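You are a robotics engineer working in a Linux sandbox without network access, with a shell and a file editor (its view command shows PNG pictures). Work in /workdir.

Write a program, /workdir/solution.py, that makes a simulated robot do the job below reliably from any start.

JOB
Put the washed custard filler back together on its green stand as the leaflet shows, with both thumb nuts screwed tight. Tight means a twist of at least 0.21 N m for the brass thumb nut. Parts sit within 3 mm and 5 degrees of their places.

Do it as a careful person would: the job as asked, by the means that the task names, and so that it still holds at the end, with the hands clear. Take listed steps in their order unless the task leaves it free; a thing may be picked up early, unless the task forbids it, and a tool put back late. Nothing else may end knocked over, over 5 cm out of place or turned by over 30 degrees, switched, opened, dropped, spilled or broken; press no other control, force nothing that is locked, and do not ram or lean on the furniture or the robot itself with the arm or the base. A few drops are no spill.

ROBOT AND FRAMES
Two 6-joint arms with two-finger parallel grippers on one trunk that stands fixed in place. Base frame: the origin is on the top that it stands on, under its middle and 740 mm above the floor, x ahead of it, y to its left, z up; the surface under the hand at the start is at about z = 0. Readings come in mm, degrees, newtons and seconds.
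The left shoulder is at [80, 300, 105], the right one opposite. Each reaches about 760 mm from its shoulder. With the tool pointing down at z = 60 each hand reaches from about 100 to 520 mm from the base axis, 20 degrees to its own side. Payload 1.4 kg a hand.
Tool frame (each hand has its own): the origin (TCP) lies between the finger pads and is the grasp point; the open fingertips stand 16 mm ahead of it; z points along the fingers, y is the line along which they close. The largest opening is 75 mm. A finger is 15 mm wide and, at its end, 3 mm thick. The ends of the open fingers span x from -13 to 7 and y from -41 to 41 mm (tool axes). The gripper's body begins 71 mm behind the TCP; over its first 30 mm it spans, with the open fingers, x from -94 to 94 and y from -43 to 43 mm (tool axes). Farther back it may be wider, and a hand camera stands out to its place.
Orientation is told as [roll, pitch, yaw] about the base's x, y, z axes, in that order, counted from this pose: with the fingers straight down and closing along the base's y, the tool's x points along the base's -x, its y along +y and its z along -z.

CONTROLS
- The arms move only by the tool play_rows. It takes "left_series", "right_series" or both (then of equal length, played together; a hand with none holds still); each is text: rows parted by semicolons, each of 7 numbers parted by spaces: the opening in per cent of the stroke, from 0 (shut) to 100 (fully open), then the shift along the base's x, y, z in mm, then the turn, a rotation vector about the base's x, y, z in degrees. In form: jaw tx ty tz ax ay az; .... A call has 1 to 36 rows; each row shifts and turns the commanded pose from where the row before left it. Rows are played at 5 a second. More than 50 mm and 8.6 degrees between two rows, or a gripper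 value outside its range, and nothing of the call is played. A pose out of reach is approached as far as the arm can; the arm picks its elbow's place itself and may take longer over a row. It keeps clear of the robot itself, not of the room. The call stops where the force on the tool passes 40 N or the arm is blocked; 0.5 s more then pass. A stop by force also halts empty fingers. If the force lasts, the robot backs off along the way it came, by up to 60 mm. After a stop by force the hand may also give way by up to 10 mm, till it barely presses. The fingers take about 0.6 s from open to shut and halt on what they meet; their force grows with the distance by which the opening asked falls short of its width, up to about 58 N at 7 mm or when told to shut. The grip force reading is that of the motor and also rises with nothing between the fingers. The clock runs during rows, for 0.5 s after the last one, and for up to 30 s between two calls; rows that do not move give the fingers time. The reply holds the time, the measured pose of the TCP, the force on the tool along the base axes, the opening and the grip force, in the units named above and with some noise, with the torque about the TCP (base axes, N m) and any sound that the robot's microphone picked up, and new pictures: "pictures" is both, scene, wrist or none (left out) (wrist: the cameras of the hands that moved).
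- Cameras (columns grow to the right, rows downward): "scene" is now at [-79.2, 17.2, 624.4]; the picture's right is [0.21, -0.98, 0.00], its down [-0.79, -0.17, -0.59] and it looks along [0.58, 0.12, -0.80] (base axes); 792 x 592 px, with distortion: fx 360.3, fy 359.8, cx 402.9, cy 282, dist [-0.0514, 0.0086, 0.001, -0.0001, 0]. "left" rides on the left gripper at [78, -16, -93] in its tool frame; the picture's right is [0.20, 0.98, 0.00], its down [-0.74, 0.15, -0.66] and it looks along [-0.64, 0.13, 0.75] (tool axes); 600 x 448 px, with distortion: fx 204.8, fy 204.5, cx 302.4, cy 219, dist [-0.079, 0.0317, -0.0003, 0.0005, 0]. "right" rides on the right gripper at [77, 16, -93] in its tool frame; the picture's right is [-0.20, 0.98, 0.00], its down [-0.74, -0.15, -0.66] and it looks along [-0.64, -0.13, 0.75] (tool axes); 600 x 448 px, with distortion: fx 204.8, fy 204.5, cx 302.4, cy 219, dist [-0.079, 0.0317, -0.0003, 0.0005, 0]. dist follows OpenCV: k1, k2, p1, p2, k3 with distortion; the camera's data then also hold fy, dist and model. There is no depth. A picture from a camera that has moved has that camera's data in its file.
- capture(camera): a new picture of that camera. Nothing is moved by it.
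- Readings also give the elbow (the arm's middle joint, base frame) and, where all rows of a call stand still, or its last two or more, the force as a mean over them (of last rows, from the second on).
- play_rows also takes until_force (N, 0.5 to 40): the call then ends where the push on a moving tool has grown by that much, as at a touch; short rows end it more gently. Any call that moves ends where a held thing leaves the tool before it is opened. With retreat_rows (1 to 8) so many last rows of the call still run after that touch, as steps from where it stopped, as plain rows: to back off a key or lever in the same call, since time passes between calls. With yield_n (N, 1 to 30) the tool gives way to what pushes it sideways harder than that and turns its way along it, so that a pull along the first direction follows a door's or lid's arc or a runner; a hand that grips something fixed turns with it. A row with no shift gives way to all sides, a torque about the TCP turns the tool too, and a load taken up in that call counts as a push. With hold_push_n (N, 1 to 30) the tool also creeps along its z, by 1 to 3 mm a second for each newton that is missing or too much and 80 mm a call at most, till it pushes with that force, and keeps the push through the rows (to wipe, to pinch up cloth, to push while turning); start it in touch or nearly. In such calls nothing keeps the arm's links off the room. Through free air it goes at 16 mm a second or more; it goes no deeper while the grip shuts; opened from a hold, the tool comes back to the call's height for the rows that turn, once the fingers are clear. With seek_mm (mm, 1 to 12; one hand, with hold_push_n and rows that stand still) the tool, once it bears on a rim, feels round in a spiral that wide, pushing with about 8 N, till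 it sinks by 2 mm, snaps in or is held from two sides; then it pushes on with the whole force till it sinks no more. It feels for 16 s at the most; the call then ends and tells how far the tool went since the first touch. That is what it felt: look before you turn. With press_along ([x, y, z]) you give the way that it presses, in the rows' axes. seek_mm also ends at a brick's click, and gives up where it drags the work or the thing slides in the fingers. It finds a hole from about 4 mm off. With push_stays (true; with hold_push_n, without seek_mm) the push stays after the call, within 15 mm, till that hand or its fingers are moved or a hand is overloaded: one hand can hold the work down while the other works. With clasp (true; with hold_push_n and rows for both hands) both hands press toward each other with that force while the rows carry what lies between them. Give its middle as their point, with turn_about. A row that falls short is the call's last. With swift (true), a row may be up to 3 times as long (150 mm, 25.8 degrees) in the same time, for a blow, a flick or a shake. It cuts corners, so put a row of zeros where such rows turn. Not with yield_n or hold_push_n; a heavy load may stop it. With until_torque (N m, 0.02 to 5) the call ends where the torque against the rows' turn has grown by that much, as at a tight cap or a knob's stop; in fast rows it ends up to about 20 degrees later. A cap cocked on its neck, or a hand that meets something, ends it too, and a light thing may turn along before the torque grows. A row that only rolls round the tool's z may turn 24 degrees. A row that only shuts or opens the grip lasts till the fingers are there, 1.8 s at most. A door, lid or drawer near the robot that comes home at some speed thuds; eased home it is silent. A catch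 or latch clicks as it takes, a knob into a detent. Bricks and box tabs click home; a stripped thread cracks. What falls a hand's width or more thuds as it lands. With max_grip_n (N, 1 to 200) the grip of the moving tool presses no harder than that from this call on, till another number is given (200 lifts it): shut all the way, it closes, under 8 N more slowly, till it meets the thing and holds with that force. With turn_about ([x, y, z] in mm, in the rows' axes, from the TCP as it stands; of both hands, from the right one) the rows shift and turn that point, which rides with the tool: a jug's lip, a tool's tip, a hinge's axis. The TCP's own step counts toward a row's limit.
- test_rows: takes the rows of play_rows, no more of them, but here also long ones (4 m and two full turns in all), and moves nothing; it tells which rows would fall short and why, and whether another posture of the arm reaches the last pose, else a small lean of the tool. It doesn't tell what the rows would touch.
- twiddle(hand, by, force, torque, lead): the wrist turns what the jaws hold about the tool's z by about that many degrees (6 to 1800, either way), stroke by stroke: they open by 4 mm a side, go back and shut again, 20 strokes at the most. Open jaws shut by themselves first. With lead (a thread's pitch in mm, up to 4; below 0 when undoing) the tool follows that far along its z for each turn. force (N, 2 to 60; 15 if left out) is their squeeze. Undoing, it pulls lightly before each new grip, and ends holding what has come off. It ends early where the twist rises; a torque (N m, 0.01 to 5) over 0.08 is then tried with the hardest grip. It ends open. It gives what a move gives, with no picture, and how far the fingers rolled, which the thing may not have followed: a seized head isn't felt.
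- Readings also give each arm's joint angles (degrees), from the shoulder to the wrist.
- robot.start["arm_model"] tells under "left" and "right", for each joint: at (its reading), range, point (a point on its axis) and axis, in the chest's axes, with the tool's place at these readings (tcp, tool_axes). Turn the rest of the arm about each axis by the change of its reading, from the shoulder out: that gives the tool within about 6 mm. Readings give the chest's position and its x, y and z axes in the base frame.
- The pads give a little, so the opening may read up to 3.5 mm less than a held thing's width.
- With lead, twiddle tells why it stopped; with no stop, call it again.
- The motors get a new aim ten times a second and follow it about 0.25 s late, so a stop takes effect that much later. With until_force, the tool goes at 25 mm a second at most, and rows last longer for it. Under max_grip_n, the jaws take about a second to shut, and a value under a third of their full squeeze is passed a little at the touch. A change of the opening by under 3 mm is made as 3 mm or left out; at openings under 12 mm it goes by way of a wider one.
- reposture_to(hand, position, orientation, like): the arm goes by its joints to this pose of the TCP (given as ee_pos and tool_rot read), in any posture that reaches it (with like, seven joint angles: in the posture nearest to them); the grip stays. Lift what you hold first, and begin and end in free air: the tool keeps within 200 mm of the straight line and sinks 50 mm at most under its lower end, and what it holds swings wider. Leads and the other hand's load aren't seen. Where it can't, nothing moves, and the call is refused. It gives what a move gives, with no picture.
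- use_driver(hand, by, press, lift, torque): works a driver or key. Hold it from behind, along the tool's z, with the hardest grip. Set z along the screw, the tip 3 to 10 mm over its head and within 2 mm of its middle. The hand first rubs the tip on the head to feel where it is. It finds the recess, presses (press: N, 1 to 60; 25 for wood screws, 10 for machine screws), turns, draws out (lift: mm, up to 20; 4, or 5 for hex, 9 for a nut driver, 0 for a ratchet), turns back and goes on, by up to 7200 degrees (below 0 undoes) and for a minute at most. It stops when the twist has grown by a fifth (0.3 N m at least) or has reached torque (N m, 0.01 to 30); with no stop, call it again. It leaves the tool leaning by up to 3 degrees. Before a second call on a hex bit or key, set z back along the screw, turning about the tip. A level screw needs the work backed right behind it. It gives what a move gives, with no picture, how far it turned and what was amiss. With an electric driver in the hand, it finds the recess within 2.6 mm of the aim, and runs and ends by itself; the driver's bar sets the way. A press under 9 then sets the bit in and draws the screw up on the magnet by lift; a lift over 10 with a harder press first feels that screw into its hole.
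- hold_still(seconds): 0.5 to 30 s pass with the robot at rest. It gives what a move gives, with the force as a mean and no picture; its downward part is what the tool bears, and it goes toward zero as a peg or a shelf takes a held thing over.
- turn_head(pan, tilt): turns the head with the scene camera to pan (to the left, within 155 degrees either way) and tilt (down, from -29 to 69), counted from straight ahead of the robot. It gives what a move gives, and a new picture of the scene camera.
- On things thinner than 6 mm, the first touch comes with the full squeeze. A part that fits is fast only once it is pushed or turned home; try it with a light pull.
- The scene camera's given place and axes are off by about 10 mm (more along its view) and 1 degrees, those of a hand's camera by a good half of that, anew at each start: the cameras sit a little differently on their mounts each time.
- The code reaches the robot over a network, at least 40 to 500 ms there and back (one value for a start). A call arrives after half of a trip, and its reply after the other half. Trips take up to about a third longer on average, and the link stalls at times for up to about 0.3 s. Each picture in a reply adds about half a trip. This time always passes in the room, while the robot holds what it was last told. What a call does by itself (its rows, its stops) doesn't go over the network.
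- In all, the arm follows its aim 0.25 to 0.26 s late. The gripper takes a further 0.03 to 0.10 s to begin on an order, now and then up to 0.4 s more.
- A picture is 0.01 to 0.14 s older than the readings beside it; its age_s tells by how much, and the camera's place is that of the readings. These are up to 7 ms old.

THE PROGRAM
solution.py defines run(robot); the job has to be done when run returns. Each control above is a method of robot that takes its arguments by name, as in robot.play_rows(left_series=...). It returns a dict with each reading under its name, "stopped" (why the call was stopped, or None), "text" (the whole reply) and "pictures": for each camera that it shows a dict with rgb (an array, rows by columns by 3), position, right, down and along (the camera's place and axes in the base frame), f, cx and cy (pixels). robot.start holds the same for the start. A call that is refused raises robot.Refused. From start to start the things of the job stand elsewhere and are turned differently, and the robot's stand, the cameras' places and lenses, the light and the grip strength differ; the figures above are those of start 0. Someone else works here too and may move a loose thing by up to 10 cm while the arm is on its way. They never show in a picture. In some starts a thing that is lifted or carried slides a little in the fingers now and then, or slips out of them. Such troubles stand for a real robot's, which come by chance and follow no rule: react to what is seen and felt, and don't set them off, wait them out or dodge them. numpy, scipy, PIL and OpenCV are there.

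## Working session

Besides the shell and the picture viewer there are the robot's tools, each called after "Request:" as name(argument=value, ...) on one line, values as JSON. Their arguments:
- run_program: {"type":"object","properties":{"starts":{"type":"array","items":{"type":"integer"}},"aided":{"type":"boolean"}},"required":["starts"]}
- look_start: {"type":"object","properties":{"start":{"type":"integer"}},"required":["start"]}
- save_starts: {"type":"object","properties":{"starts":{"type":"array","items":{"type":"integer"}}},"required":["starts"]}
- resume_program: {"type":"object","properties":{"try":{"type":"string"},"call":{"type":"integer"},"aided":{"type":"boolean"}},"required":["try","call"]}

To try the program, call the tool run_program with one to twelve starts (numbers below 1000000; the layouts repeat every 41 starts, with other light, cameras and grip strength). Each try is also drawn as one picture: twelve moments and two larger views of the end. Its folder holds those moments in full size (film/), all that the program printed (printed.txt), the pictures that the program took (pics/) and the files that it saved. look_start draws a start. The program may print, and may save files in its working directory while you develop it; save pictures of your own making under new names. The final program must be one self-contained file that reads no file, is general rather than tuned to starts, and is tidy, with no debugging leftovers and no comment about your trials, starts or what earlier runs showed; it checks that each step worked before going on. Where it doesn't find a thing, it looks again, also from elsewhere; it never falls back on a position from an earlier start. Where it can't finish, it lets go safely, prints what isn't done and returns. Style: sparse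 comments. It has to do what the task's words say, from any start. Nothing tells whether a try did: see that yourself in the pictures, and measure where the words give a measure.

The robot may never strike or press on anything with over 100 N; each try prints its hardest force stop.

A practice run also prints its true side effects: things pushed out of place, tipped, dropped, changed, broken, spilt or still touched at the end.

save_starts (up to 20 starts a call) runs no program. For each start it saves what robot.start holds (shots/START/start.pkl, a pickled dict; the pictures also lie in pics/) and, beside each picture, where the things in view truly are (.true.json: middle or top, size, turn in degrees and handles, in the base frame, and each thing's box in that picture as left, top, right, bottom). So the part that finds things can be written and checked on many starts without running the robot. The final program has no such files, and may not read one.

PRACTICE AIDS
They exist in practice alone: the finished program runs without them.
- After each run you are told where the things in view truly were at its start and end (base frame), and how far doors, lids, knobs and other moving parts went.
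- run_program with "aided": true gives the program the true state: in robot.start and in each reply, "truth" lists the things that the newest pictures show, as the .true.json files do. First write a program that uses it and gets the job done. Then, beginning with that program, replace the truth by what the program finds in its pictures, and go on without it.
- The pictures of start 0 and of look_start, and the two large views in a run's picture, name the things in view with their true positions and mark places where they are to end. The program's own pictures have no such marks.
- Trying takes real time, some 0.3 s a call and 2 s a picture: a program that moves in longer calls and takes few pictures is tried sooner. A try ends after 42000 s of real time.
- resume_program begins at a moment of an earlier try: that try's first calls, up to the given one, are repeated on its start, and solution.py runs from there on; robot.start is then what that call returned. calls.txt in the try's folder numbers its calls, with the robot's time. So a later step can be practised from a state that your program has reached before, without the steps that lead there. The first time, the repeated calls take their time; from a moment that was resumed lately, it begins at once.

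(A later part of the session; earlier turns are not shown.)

```bash
cd /workdir && cat src/p7*.py
```

```text
# ---------------------------------------------------------------- moving and looking

class Lost(Trouble):
    pass


class Missing(Trouble):
    pass


class Worker:
    """Takes the arms through free air, one at a time, and finds things."""

    def __init__(self, robot):
        self.robot, self.world = robot, World(robot)
        self.arms, self.calibration = self.world.arms, self.world.calibration

    def holds(self, arm):
        return arm.held is not None and abs(arm.opening + 1.5 - width(arm.held.kind, arm.grip)) < 6

    def check_hold(self, arm):
        if arm.held and not self.holds(arm):
            raise Lost(f'the {arm.held.kind} is not in the fingers')

    def move(self, arm, path, **options):
        ran = arm.follow(path, **options)
        self.check_hold(arm)
        if not ran:
            raise Trouble(f'the {arm.name} arm was stopped: {arm.reply["stopped"] or "it fell short"}')

    def travel(self, arm, goal, margin=25., **options):
        if not arm.room(goal) > -3:
            raise Trouble('a place is out of reach')
        arm.trim[:] = 0
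        if abs(goal - arm.angles()).max() > .3:
            planner = max((Planner(self.world, arm, guard=guard) for guard in (ROOMY, SNUG)),
                          key=lambda option: min(option.gap(q, arm.span(), 4) for q in (arm.angles(), goal)))
            self.move(arm, arm.swing(planner.route(goal, margin)), **options)

    def slide(self, arm, M, step=8., **options):
        self.move(arm, arm.straight(arm.tool(), M, step), **options)

    def hover(self, arm, M, tolerance):
        self.travel(arm, arm.run_up(arm.eased(shifted(M, 6 * UP), 2 * LEAN))[0], 15)
        arm.settle(arm.eased(M, 2 * LEAN), tolerance, tries=2, picture=True)

    def rise(self, arm, height, kind=None, **options):
        for up in np.linspace(height, 5, 5):
            M = arm.eased(shifted(arm.tool(), up * UP), LEAN + up / 6, PAD, kind in STRIPS)
            if arm.room(arm.solve(M)) > -1:
                arm.shift(M, 6, **options)
                break
        self.check_hold(arm)

    def back_off(self, arm):
        """Gets clear of the robot's body, whose guard lets the hand go only some ways."""
        roomy, snug = (Planner(self.world, arm, guard=guard) for guard in (ROOMY, SNUG))
        least = min(snug.gap(arm.angles(), arm.span()), 4) - 1
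        ways = [arm.solve(arm.eased(shifted(arm.tool(), d), LEAN)) for d in box((-25, 0, 25), (-25, 0, 25), (10, 40))]
        for q in sorted((q for q in ways if arm.room(q) > 0), key=lambda q: -roomy.gap(q, arm.span(), 60)):
            if snug.gap(q, arm.span()) > least and arm.allowed([q], arm.span()):
                return arm.play(arm.aims([q]), 1)

    def park(self, arm):
        if not parked(arm):
            self.travel(arm, PARK)

    def take_turn(self, arm):
        self.park(self.arms[arm is self.arms[0]])

    def overview(self, pan=8, tilt=53):
        reply = self.robot.turn_head(pan=pan, tilt=tilt)
        for arm in self.arms:
            arm.read(reply)
        return self.world.scene_view(reply['pictures']['scene'])

    def look(self, arm):
        view, stretched = self.world.wrist_view(arm), int(arm.stretched(arm.tool()))
        self.calibration.loosen(4 * stretched, stretched)
        view.gauged = self.world.gauge(view)
        self.calibration.loosen(4 * stretched, stretched)
        return view

    def peek(self, arm, points, earlier, margin=25., **options):
        """Looks at the points from a new side."""
        self.take_turn(arm)
        earlier.append(Planner(self.world, arm).vantage(points, earlier, margin + 5, **options))
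        self.travel(arm, earlier[-1], margin, picture=True)
        return self.look(arm)

    def outlooks(self, near):
        """Views of the table from more and more places, those near a point first."""
        for arm in self.arms:
            if not parked(arm):
                yield self.look(arm)
                self.park(arm)
        for pan, tilt in (8, 53), (40, 58), (-25, 58):
            yield self.overview(pan, tilt)
        regions = [(130, 500), (130, 100), (130, -450), *product((300, 500), (520, 300, 80, -140, -360))]
        for x, y in sorted(regions, key=lambda region: length(region - near[:2])):
            try:
                yield self.peek(self.arms[y < 0], box((x - 90, x, x + 90), (y - 100, y, y + 100), [15]), [], 35,
                                distances=(220, 400))
            except Trouble as trouble:
                print(trouble)

    def seek(self, enough, most=None):
        """Looks for missing parts till enough of them are known."""
        world = self.world
        if not enough():
            near = [part.middle() for part in world.parts if part.doubted] or [np.array([200, 500])]
            for view in islice(self.outlooks(near[-1]), most):
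                world.scan(view)
                if enough():
                    break
            else:
                world.ghosts *= bool(most)
        world.unsettled = False
        return enough()

    def survey(self):
        """Finds the stand, gauges both arms on it, and then finds the parts."""
        world = self.world
        for arm in self.arms:
            world.gauge_gripper(arm)
        world.find_stand(world.scene_view(self.robot.start['pictures']['scene']))
        for arm in self.arms:
            self.move(arm, arm.swing([arm.angles(), arm.angles() - [0, 30, 0, 0, 0, 0], PARK]))
        for pan in 8, 30, -15:
            view = self.overview(pan)
            if world.has_stand and world.gauge(view) or world.find_stand(view):
                break
        else:
            raise Trouble('the stand is not to be seen')
        world.find_leaflet(view)
        world.scan(view)
        points = apply(self.calibration.stand(), [*box((-55, 55), (-140, 0, 140), [8]), *box([0], STUDS, (SHELF, STUD_TOP))])
        views = []
        for arm in self.arms:
            tried, good = [], 0
            while good < 5 and len(tried) < 9:
                try:
                    views.append(self.peek(arm, points, tried, 45 if good < 2 else 25))
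                    good += views[-1].gauged
                except Trouble as trouble:
                    print(trouble)
                    tried.append(arm.angles())
            self.park(arm)
        world.parts, world.fixtures = [], {}
        view = self.overview()
        world.gauge(view)
        world.find_leaflet(view)
        world.scan(view)
        for view in views:
            world.review(view)
            world.scan(view)
        self.seek(lambda: not world.missing())


# ---------------------------------------------------------------- the job

STEPS = {'gasket': (0,), 'nozzle': STATIONS, 'valve': STATIONS, 'barrel': STATIONS, 'plate': (0,), 'nut': STUDS,
         'piston': STATIONS, 'bar': (0,)}
GUIDES = {'gasket': STUDS, 'plate': STUDS, 'bar': STATIONS}
PUSH_FITS = ('nozzle', 'piston', 'bar')
FORCES = {'piston': 30, 'bar': 16}
GIVE = .19
TWIST = .5


class Screwer:
    """Turns a nut that sits on its stud, stroke by stroke."""

    OPEN = FITS['nut'].width + 14

    def __init__(self, job, nut):
        self.job, self.nut = job, nut
        seat = job.calibration.stand() @ pose([0, nut.seat[1, 3], CLAMPED])
        plans = [(arm, *plan_strokes(job.world, arm, nut, seat)) for arm in job.arms]
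        self.arm, self.sweep, self.tilt, self.yaw = max(plans, key=lambda p: p[1] and p[1] + 35 * (not parked(p[0])))
        if not self.sweep:
            raise Trouble('a nut cannot be turned')
        arm = self.arm
        job.take_turn(arm)
        arm.jaw = self.OPEN
        job.hover(arm, self.at(0, 20), 1.2)
        job.look(arm)
        arm.shift(self.at(0), 3)

    def at(self, angle, higher=0.):
        _, y, z = self.nut.seat[:3, 3]
        place = pose([0, y, max(z - PITCH * angle / 360, CLAMPED) + higher])
        return self.job.calibration.stand() @ place @ holding('nut', self.yaw - angle, self.tilt)

    def arc(self, start, end, step=7):
        t = np.linspace(0, 1, int(abs(end - start) / step) + 2)[1:]
        angles = start + (end - start) * (t + t * t * (3 - 2 * t)) / 2
        return self.arm.solve(np.array([self.at(angle) for angle in angles]))

    def angle(self):
        return max(-offset(self.arm.tool(), self.at(0))[5], 0)

    def grip(self, force):
        """Opens, turns back and takes the nut anew."""
        arm = self.arm
        if not arm.jaw:
            self.job.move(arm, self.arc(self.angle(), 0, 12), still=2, jaw=self.OPEN, swift=True)
        arm.play(still=1, jaw=0, max_grip_n=force)
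        if abs(arm.opening + 1.5 - FITS['nut'].width) > 5:
            self.leave()
            raise Trouble('the nut is not between the fingers')

    def count(self):
        angle = self.angle()
        self.nut.seat = shifted(self.nut.seat, -PITCH * angle / 360 * UP)
        return angle

    def run_down(self, lowest):
        """Turns lightly till the nut is so low or bears; tells whether it bears."""
        arm, bears = self.arm, False
        while not bears and self.nut.seat[2, 3] > lowest + .08:
            self.grip(25)
            end = min(self.sweep, (self.nut.seat[2, 3] - lowest) / PITCH * 360)
            if self.nut.seat[2, 3] > CLAMPED + .8:
                arm.play(arm.aims(self.arc(0, end, 12), 1), 1, swift=True)
            else:
                arm.play(arm.aims(self.arc(0, end, 6), 1), 1, until_torque=.15)
            bears = 'torque' in str(arm.reply['stopped']) or arm.moment[2] > .22 or self.angle() < end / 4
            if bears:
                arm.relax()
            self.count()
        return bears

    def tighten(self):
        """Turns with the full grip till the twist is reached; returns how far that took."""
        arm, turned = self.arm, 0.
        while turned < 720:
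            self.grip(200)
            aim, twist, most = 0., 0., 0.
            while aim < self.sweep and twist < TWIST and twist > most - .15:
                aim += 2 if twist > .2 else 5
                arm.play(arm.aims(self.arc(aim - 1, aim), 1), 1)
                twist = arm.moment[2]
                most = max(most, twist)
            arm.relax()
            turned += max(self.count(), 1)
            if most > .8 * TWIST:
                return turned
            turned += 30
        raise Trouble('a nut does not come tight')

    def leave(self):
        """Lets go and makes sure that the nut stands as low as its turns say."""
        job, nut = self.job, self.nut
        self.arm.set_jaw(self.OPEN)
        job.calibration.loosen(.4, .15)
        job.rise(self.arm, 26, picture=True)
        seat, counted = pose([0, nut.seat[1, 3], CLAMPED]), nut.seat[2, 3] - CLAMPED
        proud = job.on_seat(self.arm, nut, seat)
        if proud is None:
            job.world.doubt(nut)
            raise Trouble('the nut is not on its stud')
        if proud > max(counted, 0) + 2.5:
            nut.seat = shifted(seat, min(proud, FITS['nut'].seat - CLAMPED) * UP)
            raise Trouble('the nut has not gone down as far as it was turned')


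class Job(Worker):
    def __init__(self, robot):
        super().__init__(robot)
        self.clamped = False

    def placed(self, kind):
        return [part for part in self.world.parts if part.kind == kind and part.home]

    def free(self, kind):
        taken = [part.seat[1, 3] for part in self.placed(kind)]
        return [y for y in STEPS[kind] if y not in taken]

    def loose(self, kind):
        return [part for part in self.world.parts if part.kind == kind and part.loose()]

    def goal(self, kind, y):
        """The poses in which a part can be let go at a station, and how far it comes down onto them."""
        fit = FITS[kind]
        return self.calibration.stand() @ settings(kind, pose([0, y, fit.release])), fit.entry - fit.release + 12

    def overlook(self, arm, part, M):
        """Takes the hand high over its grasp M, leaned or shifted outward as far as that takes, or else to
        some other place from which it sees the part."""
        planner, outward = Planner(self.world, arm), arm.outward(M[:3, 3])
        height = max(125 - M[2, 3], part.over(M) + 45)
        for out, more, higher in product((0, 25, 50), range(0, 50, 5), (0, 25, 60, -25)):
            over = shifted(M, (height + higher) * UP + out * outward)
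            q = arm.solve(arm.leaned(over[None], more, PAD, False)[0])
            if arm.room(q) > 0 and planner.gap(q, arm.jaw) > 8:
                return self.travel(arm, q, picture=True)
        q = planner.vantage(apply(part.pose, part.shape.corners), (), 15, (140, 260), part)
        self.travel(arm, q, 15, picture=True)

    def sight(self, view, part, sigma):
        """Makes sure of a part, unless it is hidden in this view."""
        world = self.world
        if world.in_sight(view, part) > .4 and not (world.refine(view, part, sigma) or world.refine(view, part, 14)):
            world.reject(part)
            raise Trouble(f'the {part.kind} is not where it was')

    def examine(self, part):
        """Takes a close look at a part that has strayed."""
        part.seen_from = 260
        arm = max(self.arms, key=lambda option: option.side * part.pose[1, 3] + 100 * (not parked(option)))
        self.sight(self.peek(arm, apply(part.pose, part.shape.corners), [], 15, distances=(130, 230), of=part), part, 12)

    def plan(self, part, places, rise, arms=None):
        plan = plan_move(self.world, part, places, rise, arms)
        if not plan.arm:
            raise Trouble(f'the {part.kind} cannot be taken as planned')
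        return plan

    def reach_for(self, arm, part, grasp):
        """Brings the open fingers round a part after a last look at it; returns their pose in its frame."""
        part.failed.append(grasp)
        hold = inverse(part.pose) @ grasp
        self.hover(arm, shifted(grasp, (part.over(grasp) + 15) * UP), 1.8)
        self.sight(self.look(arm), part, 2)
        if length(offset(part.pose @ hold, grasp)) > 12:
            part.failed.pop()
            raise Trouble(f'the {part.kind} has shifted')
        self.slide(arm, shifted(part.pose @ hold, 6 * UP), 5, still=0)
        arm.settle(part.pose @ hold, 1.1)
        return hold

    def pick(self, part, places, rise):
        """Takes a loose part so that it can be brought to one of the places; returns the arm."""
        world, kind = self.world, part.kind
        _, arm, grasp, arm.jaw = self.plan(part, places, rise)
        self.take_turn(arm)
        part.failed.append(grasp)
        self.overlook(arm, part, grasp)
        part.failed.pop()
        view = self.look(arm)
        self.sight(view, part, 8)
        world.review(view)
        world.scan(view)
        _, _, grasp, arm.jaw = self.plan(part, places, rise, [arm])
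        hold = self.reach_for(arm, part, grasp)
        arm.set_jaw(0, FITS[kind].squeeze)
        arm.held, arm.grip, arm.snags, part.arm = part, inverse(arm.tool()) @ part.pose, 0, arm
        arm.grip[1, 3] -= apply(arm.grip @ hold, PAD)[1]
< truncated lines 352-422 >
...ift(shifted(arm.tool(), 40 * way + 3 * UP), 4)
        arm.set_jaw(plan.opening)
        part.pose, part.failed = shifted(part.pose, 40 * way), []
        self.rise(arm, 40)

    def make_way(self, part, places, rise):
        """Moves a part to where it can be taken in a way that suits its place, or else into the open, or
        else moves what hinders it."""
        world = self.world
        if movable(world, part):
            if self.relay(part, lambda stops: onward(world, part, stops, places, rise)) or self.clear_away(part, part):
                return
        elif tug := plan_tug(world, part):
            return self.tug(part, *tug)
        others = neighbours(world, part)
        if any(movable(world, part, [other]) and self.clear_away(other, part) for other in others):
            return
        part.cornered = True
        if movable(world, part) and self.clear_away(part, part):
            return
        part.failed = []
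        if not any(self.clear_away(other, part) for other in others):
            world.reject(part)
            raise Trouble(f'no way to bring the {part.kind}')

    def uncover(self, kind):
        """Moves a strip that may lie on a missing part."""
        for part in chain(*map(self.loose, STRIPS[::-1])):
            if part.origin is None and self.clear_away(part, part):
                return
        raise Missing(f'a {kind} is not to be found')

    def aimed(self, arm, place, height):
        """The tool's pose that holds the part over a place on the stand with its foot at a height."""
        M = self.calibration.stand() @ shifted(place, (height - place[2, 3]) * UP) @ inverse(arm.grip)
        return arm.eased(M, LEAN + 2, arm.grip[:3, 3], arm.held.kind in STRIPS)

    def foot(self, arm):
        return inverse(self.calibration.stand()) @ arm.tool() @ arm.grip

    def inspect(self, arm):
        """Checks the held part, and measures it if the last move took a picture."""
        self.check_hold(arm)
        if arm.name in arm.reply.get('pictures', {}):
            self.world.weigh(self.look(arm), arm)

    def arrive(self, arm, seat):
        """Brings the held part over its seat. A strip would hide the stand, so it stops beside it first."""
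        kind, planner = arm.held.kind, Planner(self.world, arm)
        height = max(FITS[kind].entry + 14, 124)
        if kind in STRIPS:
            over, *sides = (self.aimed(arm, shifted(seat, [x, 0, 0]), height) for x in (0, -65, 65))
            stops = [arm.solve(M) for M in sides if arm.stretched(M) <= arm.stretched(over)]
            stops = [q for q in stops if arm.room(q) > 1 and planner.gap(q, arm.span()) > 15]
            for q in sorted(stops, key=lambda q: length(q - arm.angles())):
                self.travel(arm, q, picture=True)
                self.inspect(arm)
        self.travel(arm, arm.solve(self.aimed(arm, seat, height)), picture=True)
        self.inspect(arm)

    def enter(self, arm, seat):
        """Starts the held part on its guides and returns where they are, or None. Each miss makes the
        places near it less likely, and the next try goes to the likeliest."""
        kind = arm.held.kind
        fit, guides = FITS[kind], box([0], GUIDES.get(kind, [0]), [0])
        asides = RNG.normal(0, [1, 1, 0, 0, 0, .25], (200, 6)) * (1 + fit.catch) / 2
        asides = np.vstack([np.zeros(6), asides, -asides])
        spots = np.array([apply(nudge(seat, d), guides)[:, :2] for d in asides])
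        hits, odds = np.exp(-(length(spots[:, None] - spots).max(2) / fit.catch) ** 2), np.ones(len(asides))
        place, depth = seat, 7.5 if kind in (*STRIPS, 'nut') else 10
        for _ in range(14):
            over = self.aimed(arm, place, fit.entry + 5)
            arm.settle(over, .8 + fit.catch / 3, 2)
            path = [*arm.approach(over), *arm.straight(over, self.aimed(arm, place, fit.entry - depth), 2)]
            arm.play(arm.aims(path), 1, picture=kind in STRIPS)
            self.inspect(arm)
            at = apply(self.foot(arm), guides)
            inside, near = at[:, 2] < fit.entry - depth + 4.5, length(spots - at[:, :2]) < fit.catch
            odds *= np.where((near | ~inside).all(1), 1, .15)
            if inside.all():
                return nudge(seat, odds @ asides / odds.sum())
            odds *= np.where(near.all(1), .3, 1)
            place = nudge(seat, asides[(hits @ odds).argmax()])
            self.rise(arm, fit.entry + 7 - at[:, 2].min(), kind, picture=True)
            self.inspect(arm)
        return None

    def lower(self, arm, place):
        """Lowers the held part on its guides, swaying it where it passes the threads or sticks."""
        kind, stalls = arm.held.kind, 0
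        height, threaded = FITS[kind].release, GUIDES.get(kind) == STUDS
        z = self.foot(arm)[2, 3]
        while z > height + 1.5 and stalls < (5 if threaded else 2):
            if stalls or threaded and z > THREAD_END - 4:
                goal, start = max(z - 10, height - 2), RNG.uniform(0, 360)
                tools = [self.aimed(arm, shifted(place, 2.5 * np.sin(6 * np.pi * t) * about(2, start + 180 * t)[0]),
                                    z + t * (goal - z)) for t in np.linspace(0, 1, 25)[1:]]
                arm.play(arm.aims(arm.solve(np.array(tools))), 1, picture=threaded)
                self.inspect(arm)
            else:
                goal = max(z - 18, height)
                arm.shift(self.aimed(arm, place, goal), 3)
            before, z = z, self.foot(arm)[2, 3]
            stalls = stalls + 1 if z > (before + goal) / 2 else 0

    def push(self, arm, home, most):
        """Pushes down to the tool pose home, harder while nothing gives; tells whether it got there."""
        force = 4
        left = arm.tool()[2, 3] - home[2, 3]
        while force <= most:
            path = arm.solve(np.array([shifted(home, max(left - ahead, 0) * UP) for ahead in (2, 3, 4)]))
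            arm.play(arm.aims(path, [force - 2, force - 1, force]), 1)
            before, left = left, arm.tool()[2, 3] - home[2, 3] + GIVE * max(force - 10, 0)
            if left > before - 1:
                if left < (1.2 if force > 8 else 0):
                    return True
                force += 4
        return False

    def press(self, part, seat):
        """Pushes a part home, gripped so that it stays straight; returns the arm. A piston that is nearly
        down is pushed by its collar instead, which also sets it upright."""
        kind, proud, opening = part.kind, part.seat[2, 3] - seat[2, 3], FITS[part.kind].width + 12
        options = [(cost, M) for cost, tools in grasps(Part(kind, self.calibration.stand() @ seat)) for M in tools]
        costs, tools = map(np.array, zip(*options))
        for arm in sorted(self.arms, key=parked):
            k = Planner(self.world, arm, [part], PARK).best(tools, opening, proud + 15, kind, 2 * costs)[1]
            if k is not None:
                break
        else:
            raise Trouble(f'the {kind} cannot be pressed')
        self.take_turn(arm)
        arm.jaw, home = opening, shifted(tools[k], 1.5 * UP)
        grasp = shifted(home, proud * UP)
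        self.hover(arm, shifted(grasp, (part.over(grasp) + 10) * UP), 2)
        arm.settle(grasp, 1.)
        if kind == 'piston' and proud < 5:
            self.push(arm, shifted(home, -8 * UP), 24)
        else:
            arm.set_jaw(0)
            self.push(arm, home, 36)
        arm.relax()
        arm.set_jaw(opening)
        self.rise(arm, part.over(grasp) + proud + 15, kind, picture=True)
        return arm

    def on_seat(self, arm, part, seat):
        """How far the part stands above its seat, by up to three looks; None if it is not there."""
        view, tried, heights = self.look(arm), [arm.angles()], []
        while True:
            found = self.world.seated(view, part, seat, FITS[part.kind].entry + 3 - seat[2, 3])
            heights += [] if found is None else [found[2, 3] - seat[2, 3]]
            if heights and (heights[-1] < 2 or heights[-1] > 4 and part.kind in PUSH_FITS) or len(tried) == 3:
                return min(heights, default=None)
            view = self.peek(arm, apply(self.calibration.stand() @ seat, part.shape.corners), tried, 15,
                             distances=(130, 220))

    def verify(self, arm, part):
        """Makes sure that a part which was let go at its station is home."""
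        seat = shifted(part.seat, (FITS[part.kind].seat - part.seat[2, 3]) * UP)
        for presses in range(3):
            proud = self.on_seat(arm, part, seat)
            if proud is None:
                self.world.doubt(part)
                raise Trouble(f'the {part.kind} is not in its place')
            if proud < (2 if part.kind in PUSH_FITS and not presses else 2.8):
                part.seat, part.home = seat, True
                return
            part.seat = shifted(seat, proud * UP)
            if part.kind not in PUSH_FITS:
                part.pose, part.seat = self.calibration.stand() @ part.seat, None
                break
            arm = self.press(part, seat)
        raise Trouble(f'the {part.kind} is not right down')

    def insert(self, arm, seat):
        """Takes the held part down its guides; tells whether the fingers may open."""
        kind = arm.held.kind
        fit = FITS[kind]
        try:
            place = self.enter(arm, seat)
            if place is None:
                return False
            if kind in FORCES:
                self.push(arm, self.aimed(arm, place, fit.seat), FORCES[kind])
            else:
                self.lower(arm, place)
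        except Lost as lost:
            print(lost)
            return True
        return self.foot(arm)[2, 3] < max(fit.entry - 9, fit.release + 4.5)

    def mount(self, arm, stations):
        """Puts the held part on the first of the stations that its grip allows."""
        part, kind = arm.held, arm.held.kind
        for y in stations:
            k = Planner(self.world, arm).setting(kind, arm.grip, *self.goal(kind, y))[1]
            if k is not None:
                break
        else:
            return self.set_aside(arm)
        seat = settings(kind, pose([0, y, FITS[kind].seat]))[k]
        self.arrive(arm, seat)
        if not self.insert(arm, seat):
            self.rise(arm, 20, kind)
            self.set_aside(arm)
            for piston in self.placed('piston') * (kind == 'bar'):
                self.press(piston, piston.seat)
            raise Trouble(f'the {kind} does not go in')
        part.seat = seat
        self.release(arm)
        self.verify(arm, part)

    def install(self, kind):
        """Does the next thing that brings a part of this kind nearer its place."""
        world, free = self.world, self.free(kind)
        for arm in self.arms:
            if arm.held:
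                return self.mount(arm, free) if arm.held.kind == kind and not arm.held.cornered else self.set_aside(arm)
        for part in world.parts:
            part.cornered = False
            if part.seat is not None and not part.home:
                return self.verify(min(self.arms, key=parked), part)
        if world.unsettled:
            self.seek(lambda: not any(part.doubted for part in world.parts), 7)
        if not self.seek(lambda: self.loose(kind)):
            return self.uncover(kind)
        loose = self.loose(kind)
        for part in loose:
            if part.strayed and part.seen_from > 260:
                return self.examine(part)
        costs = {(part, y): plan_move(world, part, *self.goal(kind, y)).cost for part in loose for y in free}
        order = min(permutations(free), key=lambda ys: sum(min(costs[pair], 200) for pair in zip(loose, ys)))
        part, y = min(zip(loose, order), key=costs.get)
        if costs[part, y] == np.inf:
            return self.make_way(part, *self.goal(kind, y))
        self.mount(self.pick(part, *self.goal(kind, y)), [y, *free])

    def clamp(self):
        """Screws both nuts down evenly, since one alone would tip the plate, and tightens them in turn."""
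        nuts = self.placed('nut')
        for nut, lowest in zip(nuts, (CLAMPED + .4, CLAMPED - 2)):
            screwer = Screwer(self, nut)
            screwer.run_down(lowest)
            screwer.leave()
        for count in range(8):
            screwer = Screwer(self, nuts[count % 2])
            turned = screwer.tighten()
            screwer.leave()
            if count > 1 and turned < 15:
                self.clamped = True
                return
        raise Trouble('the nuts keep turning')

    def recover(self):
        """Frees the hands after something went wrong."""
        for arm in self.arms:
            if not parked(arm):
                guarded = 'would meet' in arm.reply.get('text', '')
                arm.relax()
                arm.snags += 1
                if arm.held and (arm.snags > 3 or not self.holds(arm)):
                    self.let_go(arm)
                    continue
                if not arm.held and arm.jaw < arm.opening - 3:
                    arm.set_jaw(min(arm.opening + 14, 75))
                if guarded:
                    self.back_off(arm)
                if Planner(self.world, arm).gap(arm.angles(), arm.opening) < 12:
                    self.rise(arm, 35, arm.held and arm.held.kind)

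    def persist(self, action, done, tries):
        troubled = False
        while tries > 0:
            tries -= 1
            try:
                if troubled:
                    self.recover()
                troubled = False
                action()
            except (Trouble, self.robot.Refused) as trouble:
                print(trouble)
                troubled = True
                tries -= 6 * isinstance(trouble, Missing)
            if done():
                return
        raise Trouble('too many tries have failed')

    def fill(self, kind):
        def advance():
            return self.install(kind) if self.free(kind) else self.clamp()

        self.persist(advance, lambda: not self.free(kind) and (self.clamped or kind != 'nut'), 16 + 3 * len(STEPS[kind]))

    def withdraw(self):
        for arm in self.arms:
            if arm.held:
                self.put_down(arm, chain([arm.held.origin[None]], rests(self.world, arm.held)))
            self.park(arm)

    def undone(self):
        left = [f'{len(self.free(kind))} x {kind} not in place' for kind in STEPS if self.free(kind)]
        return left + ['nuts not tight'] * (not self.clamped)


def run(robot):
    job = Job(robot)
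    try:
        job.survey()
        for kind in STEPS:
            job.fill(kind)
    except (Trouble, robot.Refused) as trouble:
        print('Giving up:', trouble)
    try:
        job.persist(job.withdraw, lambda: all(parked(arm) and not arm.held for arm in job.arms), 8)
    except Trouble:
        print('Not done: the hands are not clear')
    print('Not done: ' + ', '.join(job.undone()) if job.undone() else 'The filler is together and both nuts are tight.')
```

```bash
cd /workdir && sed -n 350,424p src/p7_job.py; cat src/x0.py; cat src/x3.py; cat log.sh; cat src/dev.py
```

```text
        arm.held, arm.grip, arm.snags, part.arm = part, inverse(arm.tool()) @ part.pose, 0, arm
        arm.grip[1, 3] -= apply(arm.grip @ hold, PAD)[1]
        arm.taken, part.origin = arm.grip, part.pose
        self.check_hold(arm)
        foot = part.origin[2, 3]
        self.rise(arm, 40 if foot < 60 else max(FITS[kind].entry + 12 - foot, 25), kind)
        return arm

    def release(self, arm):
        part = arm.held
        part.pose = arm.tool() @ arm.grip
        arm.relax()
        arm.set_jaw(width(part.kind, arm.grip) + 12)
        part.arm = arm.held = None
        self.calibration.loosen(.4, .15)
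        if sideways(arm.tool()):
            arm.shift(arm.tool() @ BACK, 6)
        self.rise(arm, max(part.over(arm.tool()), 0) + 22, part.kind, picture=True)

    def let_go(self, arm):
        """Gives up the held part, after lowering it onto whatever is below if it is still in the fingers."""
        part, planner, path = arm.held, Planner(self.world, arm), []
        while self.holds(arm):
            q = arm.solve(shifted(arm.tool(), -4 * (len(path) + 1) * UP))
            if arm.room(q) < 0 or planner.gap(q, arm.span(), 1) < 0:
                break
            path.append(q)
        if path:
            arm.play(arm.aims(path), 1)
        self.release(arm)
        self.world.doubt(part)

    def put_down(self, arm, choices):
        """Sets the held part down at the first of these places that its grip allows."""
        part, planner = arm.held, Planner(self.world, arm)
        for stops in choices:
            k = planner.setting(part.kind, arm.grip, stops, 40)[1]
            if k is not None:
                M = stops[k] @ inverse(arm.grip)
                self.hover(arm, shifted(M, 28 * UP), 2)
                self.inspect(arm)
                M = stops[k] @ inverse(arm.grip)
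                arm.settle(shifted(M, 2 * UP), 1., 2)
                arm.shift(shifted(M, -UP), 1)
                arm.play(still=8, jaw=arm.opening + 5)
                self.release(arm)
                part.pose, part.seen_from = settled(part.kind, stops[k]), np.inf
                return
        raise Trouble(f'no place to put the {part.kind} down')

    def set_aside(self, arm):
        self.put_down(arm, chain(rests(self.world, arm.held), [arm.held.origin[None]]))

    def relay(self, part, suits):
        """Moves a part to the first free place that suits; tells whether there was one."""
        for stops in rests(self.world, part):
            if plan_move(self.world, part, stops, 40).arm and suits(stops):
                self.put_down(self.pick(part, stops, 40), chain([stops], rests(self.world, part)))
                part.failed = []
                return True
        return False

    def clear_away(self, part, other):
        near = Obstacles([(other.shape, other.pose)])
        return self.relay(part, lambda stops: near.gap([(part.shape, stops[0])], 46, False) > 45)

    def tug(self, part, plan, way):
        _, arm, pinch, arm.jaw = plan
        self.take_turn(arm)
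        self.overlook(arm, part, pinch)
        self.reach_for(arm, part, pinch)
        arm.set_jaw(0, 15)
        arm.shift(shifted(arm.tool(), 40 * way + 3 * UP), 4)
        arm.set_jaw(plan.opening)
        part.pose, part.failed = shifted(part.pose, 40 * way), []

def run(robot):
    global VERBOSE, UNTIL, CAP
    VERBOSE = False; UNTIL = None; CAP = 4000
    whole(fresh(robot))

def run(robot):
    global VERBOSE, UNTIL, CAP, SEED, ONLY, SIMCAP
    VERBOSE = False; UNTIL = None; CAP = 4500; SEED = 0
    job = fresh(robot); job.clamped = True
    if START % 41 == 10: ONLY = ['nut']; CAP = 1500
    else: practice(job)
    whole(job)
#!/bin/bash
# log.sh RUNPREFIX [grep pattern]
for d in /workdir/runs/$1*; do echo "== $(basename $d)"; cat $d/log.txt | sed 's/  */ /g; s/\[ /[/g; s/ \]/]/g; s/array//g; s/np.float64//g; s/np\.//g; s/\.0,/,/g' | tr -d "'" | grep -E "${2:-.}" | cut -c1-${3:-200}; done


# ---- dev hooks
import pickle, time, os, sys
np.set_printoptions(precision=2, suppress=True, linewidth=190)
REC = []
def draw(view, items, scale=1.5):
    im = cv2.resize(np.uint8(view.image[..., ::-1].clip(0, 255)), None, fx=scale, fy=scale, interpolation=cv2.INTER_CUBIC)
    for shape, M, col in items:
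        for u in (view.project(visible_edges(view, shape, M)[0]) + .5) * scale - .5:
            if 0 <= u[0] < im.shape[1] - 1 and 0 <= u[1] < im.shape[0] - 1: im[int(round(u[1])), int(round(u[0]))] = col
    return im
class Spy:
    def __init__(s, robot, calls=0): s.truth = []; s.r, s.start, s.Refused, s.calls, s.t, s.pics = robot, robot.start, robot.Refused, calls, 0, 0
    def note(s, T):
        s.truth = T
        with open('truth.pkl', 'ab') as f: pickle.dump((s.calls, s.pics, T), f)
    def __getattr__(s, name):
        if name.startswith('_'): raise AttributeError(name)
        def call(**kw):
            if time.time() - T0 > CAP or s.t > SIMCAP: raise RuntimeError('cap')
            r = getattr(s.r, name)(**kw); s.calls += 1; s.t = r.get('time_s', s.t); s.pics += bool(r.get('pictures'))
            if r.get('truth'): s.note(r['truth'])
            if name == 'test_rows': return r
            if r.get('stopped') and 'torque' not in r['stopped'] or any('reach' in k or 'sound' in k or 'heard' in k for k in r): say('!!', name, r.get('stopped'), {k: str(v)[:100] for k, v in r.items() if 'reach' in k or 'sound' in k or 'heard' in k})
            return r
        return call
SPY = None; T0 = time.time(); CAP = 1500; SIMCAP = 1e9
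import builtins, re, traceback
def say(*a):
    with open('log.txt', 'a') as f: builtins.print('[%d %.0fs p%d]' % (SPY.calls, SPY.t, SPY.pics), *a, file=f)
    if ECHO: builtins.print(*a)
ECHO = False
def print(*a):
    say('>>', *a); REC.append('%d %s' % (SPY.calls, ' '.join(map(str, a))[:70]))
def shape_key(shape):
    for k in ('STAND', 'PEDESTAL', 'RAILS', 'LEAFLET', 'LINKS[0]', 'LINKS[1]', 'LINKS[2]', 'palm(1)', 'palm(-1)', 'camera(1)', 'camera(-1)', *('SHAPES["%s"]' % k for k in SHAPES)):
        if eval(k) is shape: return k
    return 'fingers(%d)' % round(2 * (shape.high[1] - 27))
def keep(tag, view, **more):
    d = dict(tag=tag, image=np.uint8(view.image.clip(0, 255).round()), raw=view.raw, pose=view.pose, focal=view.focal, middle=view.middle, lens=view.lens, call=SPY.calls, truth=SPY.truth, bodies=[(shape_key(s), M) for s, M in view.bodies], **more)
    d.pop('image'); os.makedirs('v', exist_ok=True); pickle.dump(d, open('v/%03d_%s.pkl' % (view.n, tag), 'wb'))
def snap(tag, view, items):
    os.makedirs('o', exist_ok=True); cv2.imwrite('o/%03d_%s.jpg' % (view.n, tag), draw(view, items), [1, 93])
_vi = View.__init__
def vi(s, picture, *a): _vi(s, picture, *a); s.raw = np.asarray(picture['rgb']); s.n = SPY.pics if SPY else 0
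View.__init__ = vi
_g = World.gauge
def g(s, view):
    before = inverse(view.eye(s.calibration.x)) @ s.calibration.stand(); ok = _g(s, view); M = s.calibration.stand()
    Q = np.array(quality([view], s.reference, M)); jump = offset(view.pose @ before, M)
    if Q[2] < .18 and not ok: return ok
    if VERBOSE or not ok or length(jump[:3]) > 2.5 and getattr(s, 'ready', 0) and not view.blurred: say('gauge', ok, Q, 'jump', jump, 'stand', M[:2, 3], round(heading(M[:3, 0]), 2))
    snap('stand', view, [(s.reference, M, (0, 255, 255))]); view.maps.clear(); return ok
World.gauge = g
_r = World.refine
def r(s, view, part, sigma):
    before = part.pose; ok = _r(s, view, part, sigma)
    if sigma != 6 and (VERBOSE or not ok): say('refine', part.kind, ok, np.array(quality([view], part.shape, part.pose)), 'at', part.pose[:3, 3], 'lean %.1f' % lean(part.pose), 'jump', offset(part.pose, before))
    if sigma != 6: snap(part.kind, view, [(part.shape, part.pose, (0, 255, 255))]); keep(part.kind, view, M=part.pose)
    return ok
World.refine = r
_s = Arm.settle
def st(s, M, *a, **k):
    n = SPY.calls; ok = _s(s, M, *a, **k)
    if VERBOSE: say('settle', SPY.calls - n, offset(s.tool(), M))
    return ok
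Arm.settle = st
_w = World.weigh
def wg(s, view, arm):
    g0 = arm.grip; ok = _w(s, view, arm); M = view.pose @ inverse(s.calibration.mount(arm.side)) @ arm.grip; F = inverse(s.calibration.stand()) @ M
    if VERBOSE or not ok: say('weigh', arm.held.kind, ok, np.array(quality([view], arm.held.shape, M)), 'jump', offset(arm.grip, g0), 'foot', F[:3, 3], 'up', np.degrees(F[:2, 2]))
    snap('held', view, [(arm.held.shape, M, (0, 255, 255))]); keep('held_' + arm.held.kind, view, M=M, tool=M @ inverse(arm.grip), opening=arm.opening, side=arm.side); return ok
World.weigh = wg
_se = World.seated
def se(s, view, part, seat, proud):
    r = _se(s, view, part, seat, proud); M = s.calibration.stand() @ (seat if r is None else r)
    say('   q', part.kind, r is not None, np.array(quality([view], part.shape, M)))
    snap('seat', view, [(part.shape, M, (0, 255, 255))]); keep('seat_' + part.kind, view, M=M, S=s.calibration.stand(), seat=seat); return r
World.seated = se
_p = Arm.play
def pl(s, aims=(), still=0, **k):
    ok = _p(s, aims, still, **k)
    with open('plays.pkl', 'ab') as f: pickle.dump(dict(call=SPY.calls, side=s.side, aim=s.aim, q=s.q, force=s.force, moment=s.moment, foot=inverse(s.calibration.stand()) @ s.tool() @ (s.grip if s.held else pose(PAD)), held=s.held and s.held.kind, ok=ok, still=still), f)
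    if VERBOSE and (s.held or 'max_grip_n' in k):
        F = inverse(s.calibration.stand()) @ s.tool() @ s.grip if s.held else s.tool()
        say('   play', s.name[0], 'foot' if s.held else 'tool', F[:3, 3], np.degrees(F[:2, 2]).round(1), 'yaw %.1f' % heading(F[:3, 0]), 'pull', s.pull().round(1), 'F', s.force, 'op', s.opening, s.reply[s.name + '_grasp_force'])
    return ok
Arm.play = pl
_pm = plan_move
def plan_move(world, part, places, rise, arms=None, skip=()):
    t = time.process_time(); r = _pm(world, part, places, rise, arms, skip)
    if VERBOSE and arms: say('plan', part.kind, part.pose[:2, 3].round(), 'cost %.0f' % r[0], '' if r[1] is None else (r[1].name, r[1].solve(r[2]).round(), holdinfo(part, r[2])), '%.1fs' % (time.process_time() - t))
    return r
def holdinfo(part, T):
    H = inverse(part.pose) @ T; t = np.degrees(np.arctan2(-H[2, 0], -H[2, 2]))
    return '%.0f' % t + ('/%.0f' % apply(H, PAD)[1] if part.kind in STRIPS else '') + 'f' * bool(abs(H[2, 1]) > .7)
VERBOSE = True
def inventory(w): say('parts', [(p.kind, *p.pose[:3, 3].round().astype(int).tolist(), round(float(p.match), 1)) for p in w.parts], 'missing', w.missing(), list(w.fixtures))
def checkpoint(job, tag):
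    w = job.world
    d = dict(clamped=job.clamped, calls=SPY.calls, pics=SPY.pics, cal=job.calibration.__dict__, has=w.has_stand, bound=w.bound, start=job.robot.start,
             parts=[{k: (v.name if k == 'arm' and v else v) for k, v in p.__dict__.items() if k != 'shape'} for p in w.parts], fixtures={k: v[1] for k, v in w.fixtures.items()},
             arms=[{k: v for k, v in a.__dict__.items() if k not in ('robot', 'calibration', 'held', 'reply')} for a in job.arms])
    pickle.dump(d, open('ck_%s.pkl' % tag, 'wb')); say('checkpoint', tag)
def restore(robot, path):
    global SPY
    d = pickle.load(open(path, 'rb')); SPY = Spy(robot, d['calls']); SPY.pics = d['pics']; SPY.start = d['start']; job = Job(SPY); w = job.world
    job.calibration.__dict__.update(d['cal']); w.has_stand, w.bound = d['has'], d['bound']; w.fixtures = {k: (dict(rails=RAILS, leaflet=LEAFLET)[k], M) for k, M in d['fixtures'].items()}
    for a, e in zip(job.arms, d['arms']): a.sent = forward(a.side, e['aim']); a.__dict__.update(e); a.reply = {}
    for e in d['parts']:
        p = Part(e['kind'], e['pose']); p.__dict__.update(e); w.parts.append(p)
        if p.arm: p.arm = [a for a in job.arms if a.name == p.arm][0]; p.arm.held = p
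    job.clamped = d.get('clamped', False); w.ready = 1
    return job
def fresh(robot):
    global SPY
    SPY = Spy(robot); return Job(SPY)
def truths(job, name='', zmin=-99):
    T = {(t['name'].split()[-1], *[round(v, 1) for v in t['centre']], round(t['tilt'])) for a in job.arms for t in a.reply.get('truth', []) if name in t['name'] and t['centre'][2] > zmin}
    return sorted(T)
def logged(cls, name, show=lambda a, r: r):
    f = getattr(cls, name)
    def w(*a, **k):
        r = f(*a, **k); say(name, show(a, r)); return r
    setattr(cls, name, w)
logged(Job, 'on_seat', lambda a, r: (a[2].kind, float(a[3][1, 3]), r if r is None else round(float(r), 1)))
logged(Job, 'push'); logged(Screwer, 'run_down', lambda a, r: (r, a[0].arm.name, a[0].sweep, a[0].tilt, a[0].nut.seat[2, 3].round(2))); logged(Screwer, 'tighten', lambda a, r: round(r))
logged(Job, 'pick', lambda a, r: (a[1].kind, r.name, a[1].origin[:3, 3].round().tolist(), holdinfo(Part(a[1].kind, r.grip), pose()) + 'C' * a[1].cornered))
logged(Job, 'put_down')
logged(Job, 'enter', lambda a, r: (a[1].held.kind, r is not None and offset(r, a[2])[[0, 1, 5]].round(1))); logged(Job, 'lower', lambda a, r: a[0].foot(a[1])[:3, 3].round(1))
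_fo = Arm.follow
def fo(s, path, *a, **k):
    u = s.unsure; ok = _fo(s, path, *a, **k)
    with open('follow.pkl', 'ab') as f: pickle.dump(dict(call=SPY.calls, side=s.side, miss=offset(s.tool(), s.reach(path[-1])), dq=s.angles() - path[-1], q=s.q, pull=s.pull(), n=len(path), held=s.held and s.held.kind, ok=ok, unsure=u, room=s.room(path[-1])), f)
    return ok
Arm.follow = fo
_ad = World.adopt
def ad(s, part):
    if getattr(s, 'ready', 0): say('adopt', part.kind, part.middle().round(), 'lean %.0f match %.2f' % (lean(part.pose), part.match))
    _ad(s, part)
World.adopt = ad
_sc = World.scan
def sc(s, view):
    m = s.missing(); t = time.process_time(); _sc(s, view)
    if m:
        say('scan', 'head' if view.blurred else 'hand', m, '->', s.missing(), '%.1fs' % (time.process_time() - t))
        snap('scan', s.prepare(view, s.parts), [(p.shape, p.pose, (0, 0, 255) if p.doubted else (0, 255, 255)) for p in s.parts]); keep('scan', view, blurred=view.blurred)
    view.maps.clear()
World.scan = sc
_su = Worker.survey
def su(s):
    if not getattr(s.world, 'ready', 0): _su(s); inventory(s.world); checkpoint(s, 'ready'); s.world.ready = 1
Worker.survey = su
_fi = Job.fill
ONLY = None
def fi(s, kind):
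    if ONLY and kind not in ONLY: return
    if s.free(kind) or kind == 'nut' and not s.clamped: _fi(s, kind); checkpoint(s, kind)
    if kind == UNTIL: raise Trouble('until')
Job.fill = fi
UNTIL = None
_run, _Job = run, Job
def whole(job):
    global Job
    Job = lambda robot: job
    try: _run(SPY)
    except Exception: say(traceback.format_exc()); REC.append(traceback.format_exc()[-120:])
    builtins.print(' | '.join(REC)[-500:], 'cpu %.0f wall %.0f rss %d' % (time.process_time(), time.time() - T0, __import__('resource').getrusage(0).ru_maxrss / 1000))
logged(Worker, 'back_off'); logged(World, 'doubt', lambda a, r: (a[1].kind, a[1].middle().round().tolist(), sys._getframe(2).f_code.co_name))
logged(Job, 'relay', lambda a, r: (a[1].kind, r, a[1].middle().round().tolist(), round(lean(a[1].pose))))
# practice drops: DROPS = {kind: share of the way to the stand}
DROPS = {}
_ar = Job.arrive
def ar(s, arm, seat):
    kind = arm.held.kind
    if kind in DROPS:
        share = DROPS.pop(kind); q = arm.solve(s.aimed(arm, seat, max(FITS[kind].entry + 14, 124)))
        try: path = arm.swing(Planner(s.world, arm).route(q))
        except Trouble: return _ar(s, arm, seat)
        path = path[:max(int(share * len(path)), 1)]; s.move(arm, path); say('DROP', kind, apply(arm.tool() @ arm.grip, arm.held.shape.centre).round())
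        arm.set_jaw(FITS[kind].width + 14); raise Lost('dropped')
    return _ar(s, arm, seat)
Job.arrive = ar
def practice(job, chance=.7):
    g = np.random.default_rng(int(job.robot.start['pictures']['scene']['rgb'].sum()) + SEED)
    for kind in STEPS:
        if g.random() < chance * (.5 if kind in ('gasket', 'plate') else 1): DROPS[kind] = g.uniform(.1, .85)
    job.clamped = True
SEED = 0
START = int((re.findall(r'start(\d+)', os.getcwd()) or [0])[0])
logged(Job, 'examine', lambda a, r: (a[1].kind, a[1].middle().round().tolist(), round(lean(a[1].pose)), round(float(a[1].match), 1))); logged(Job, 'tug'); logged(Job, 'let_go')
```

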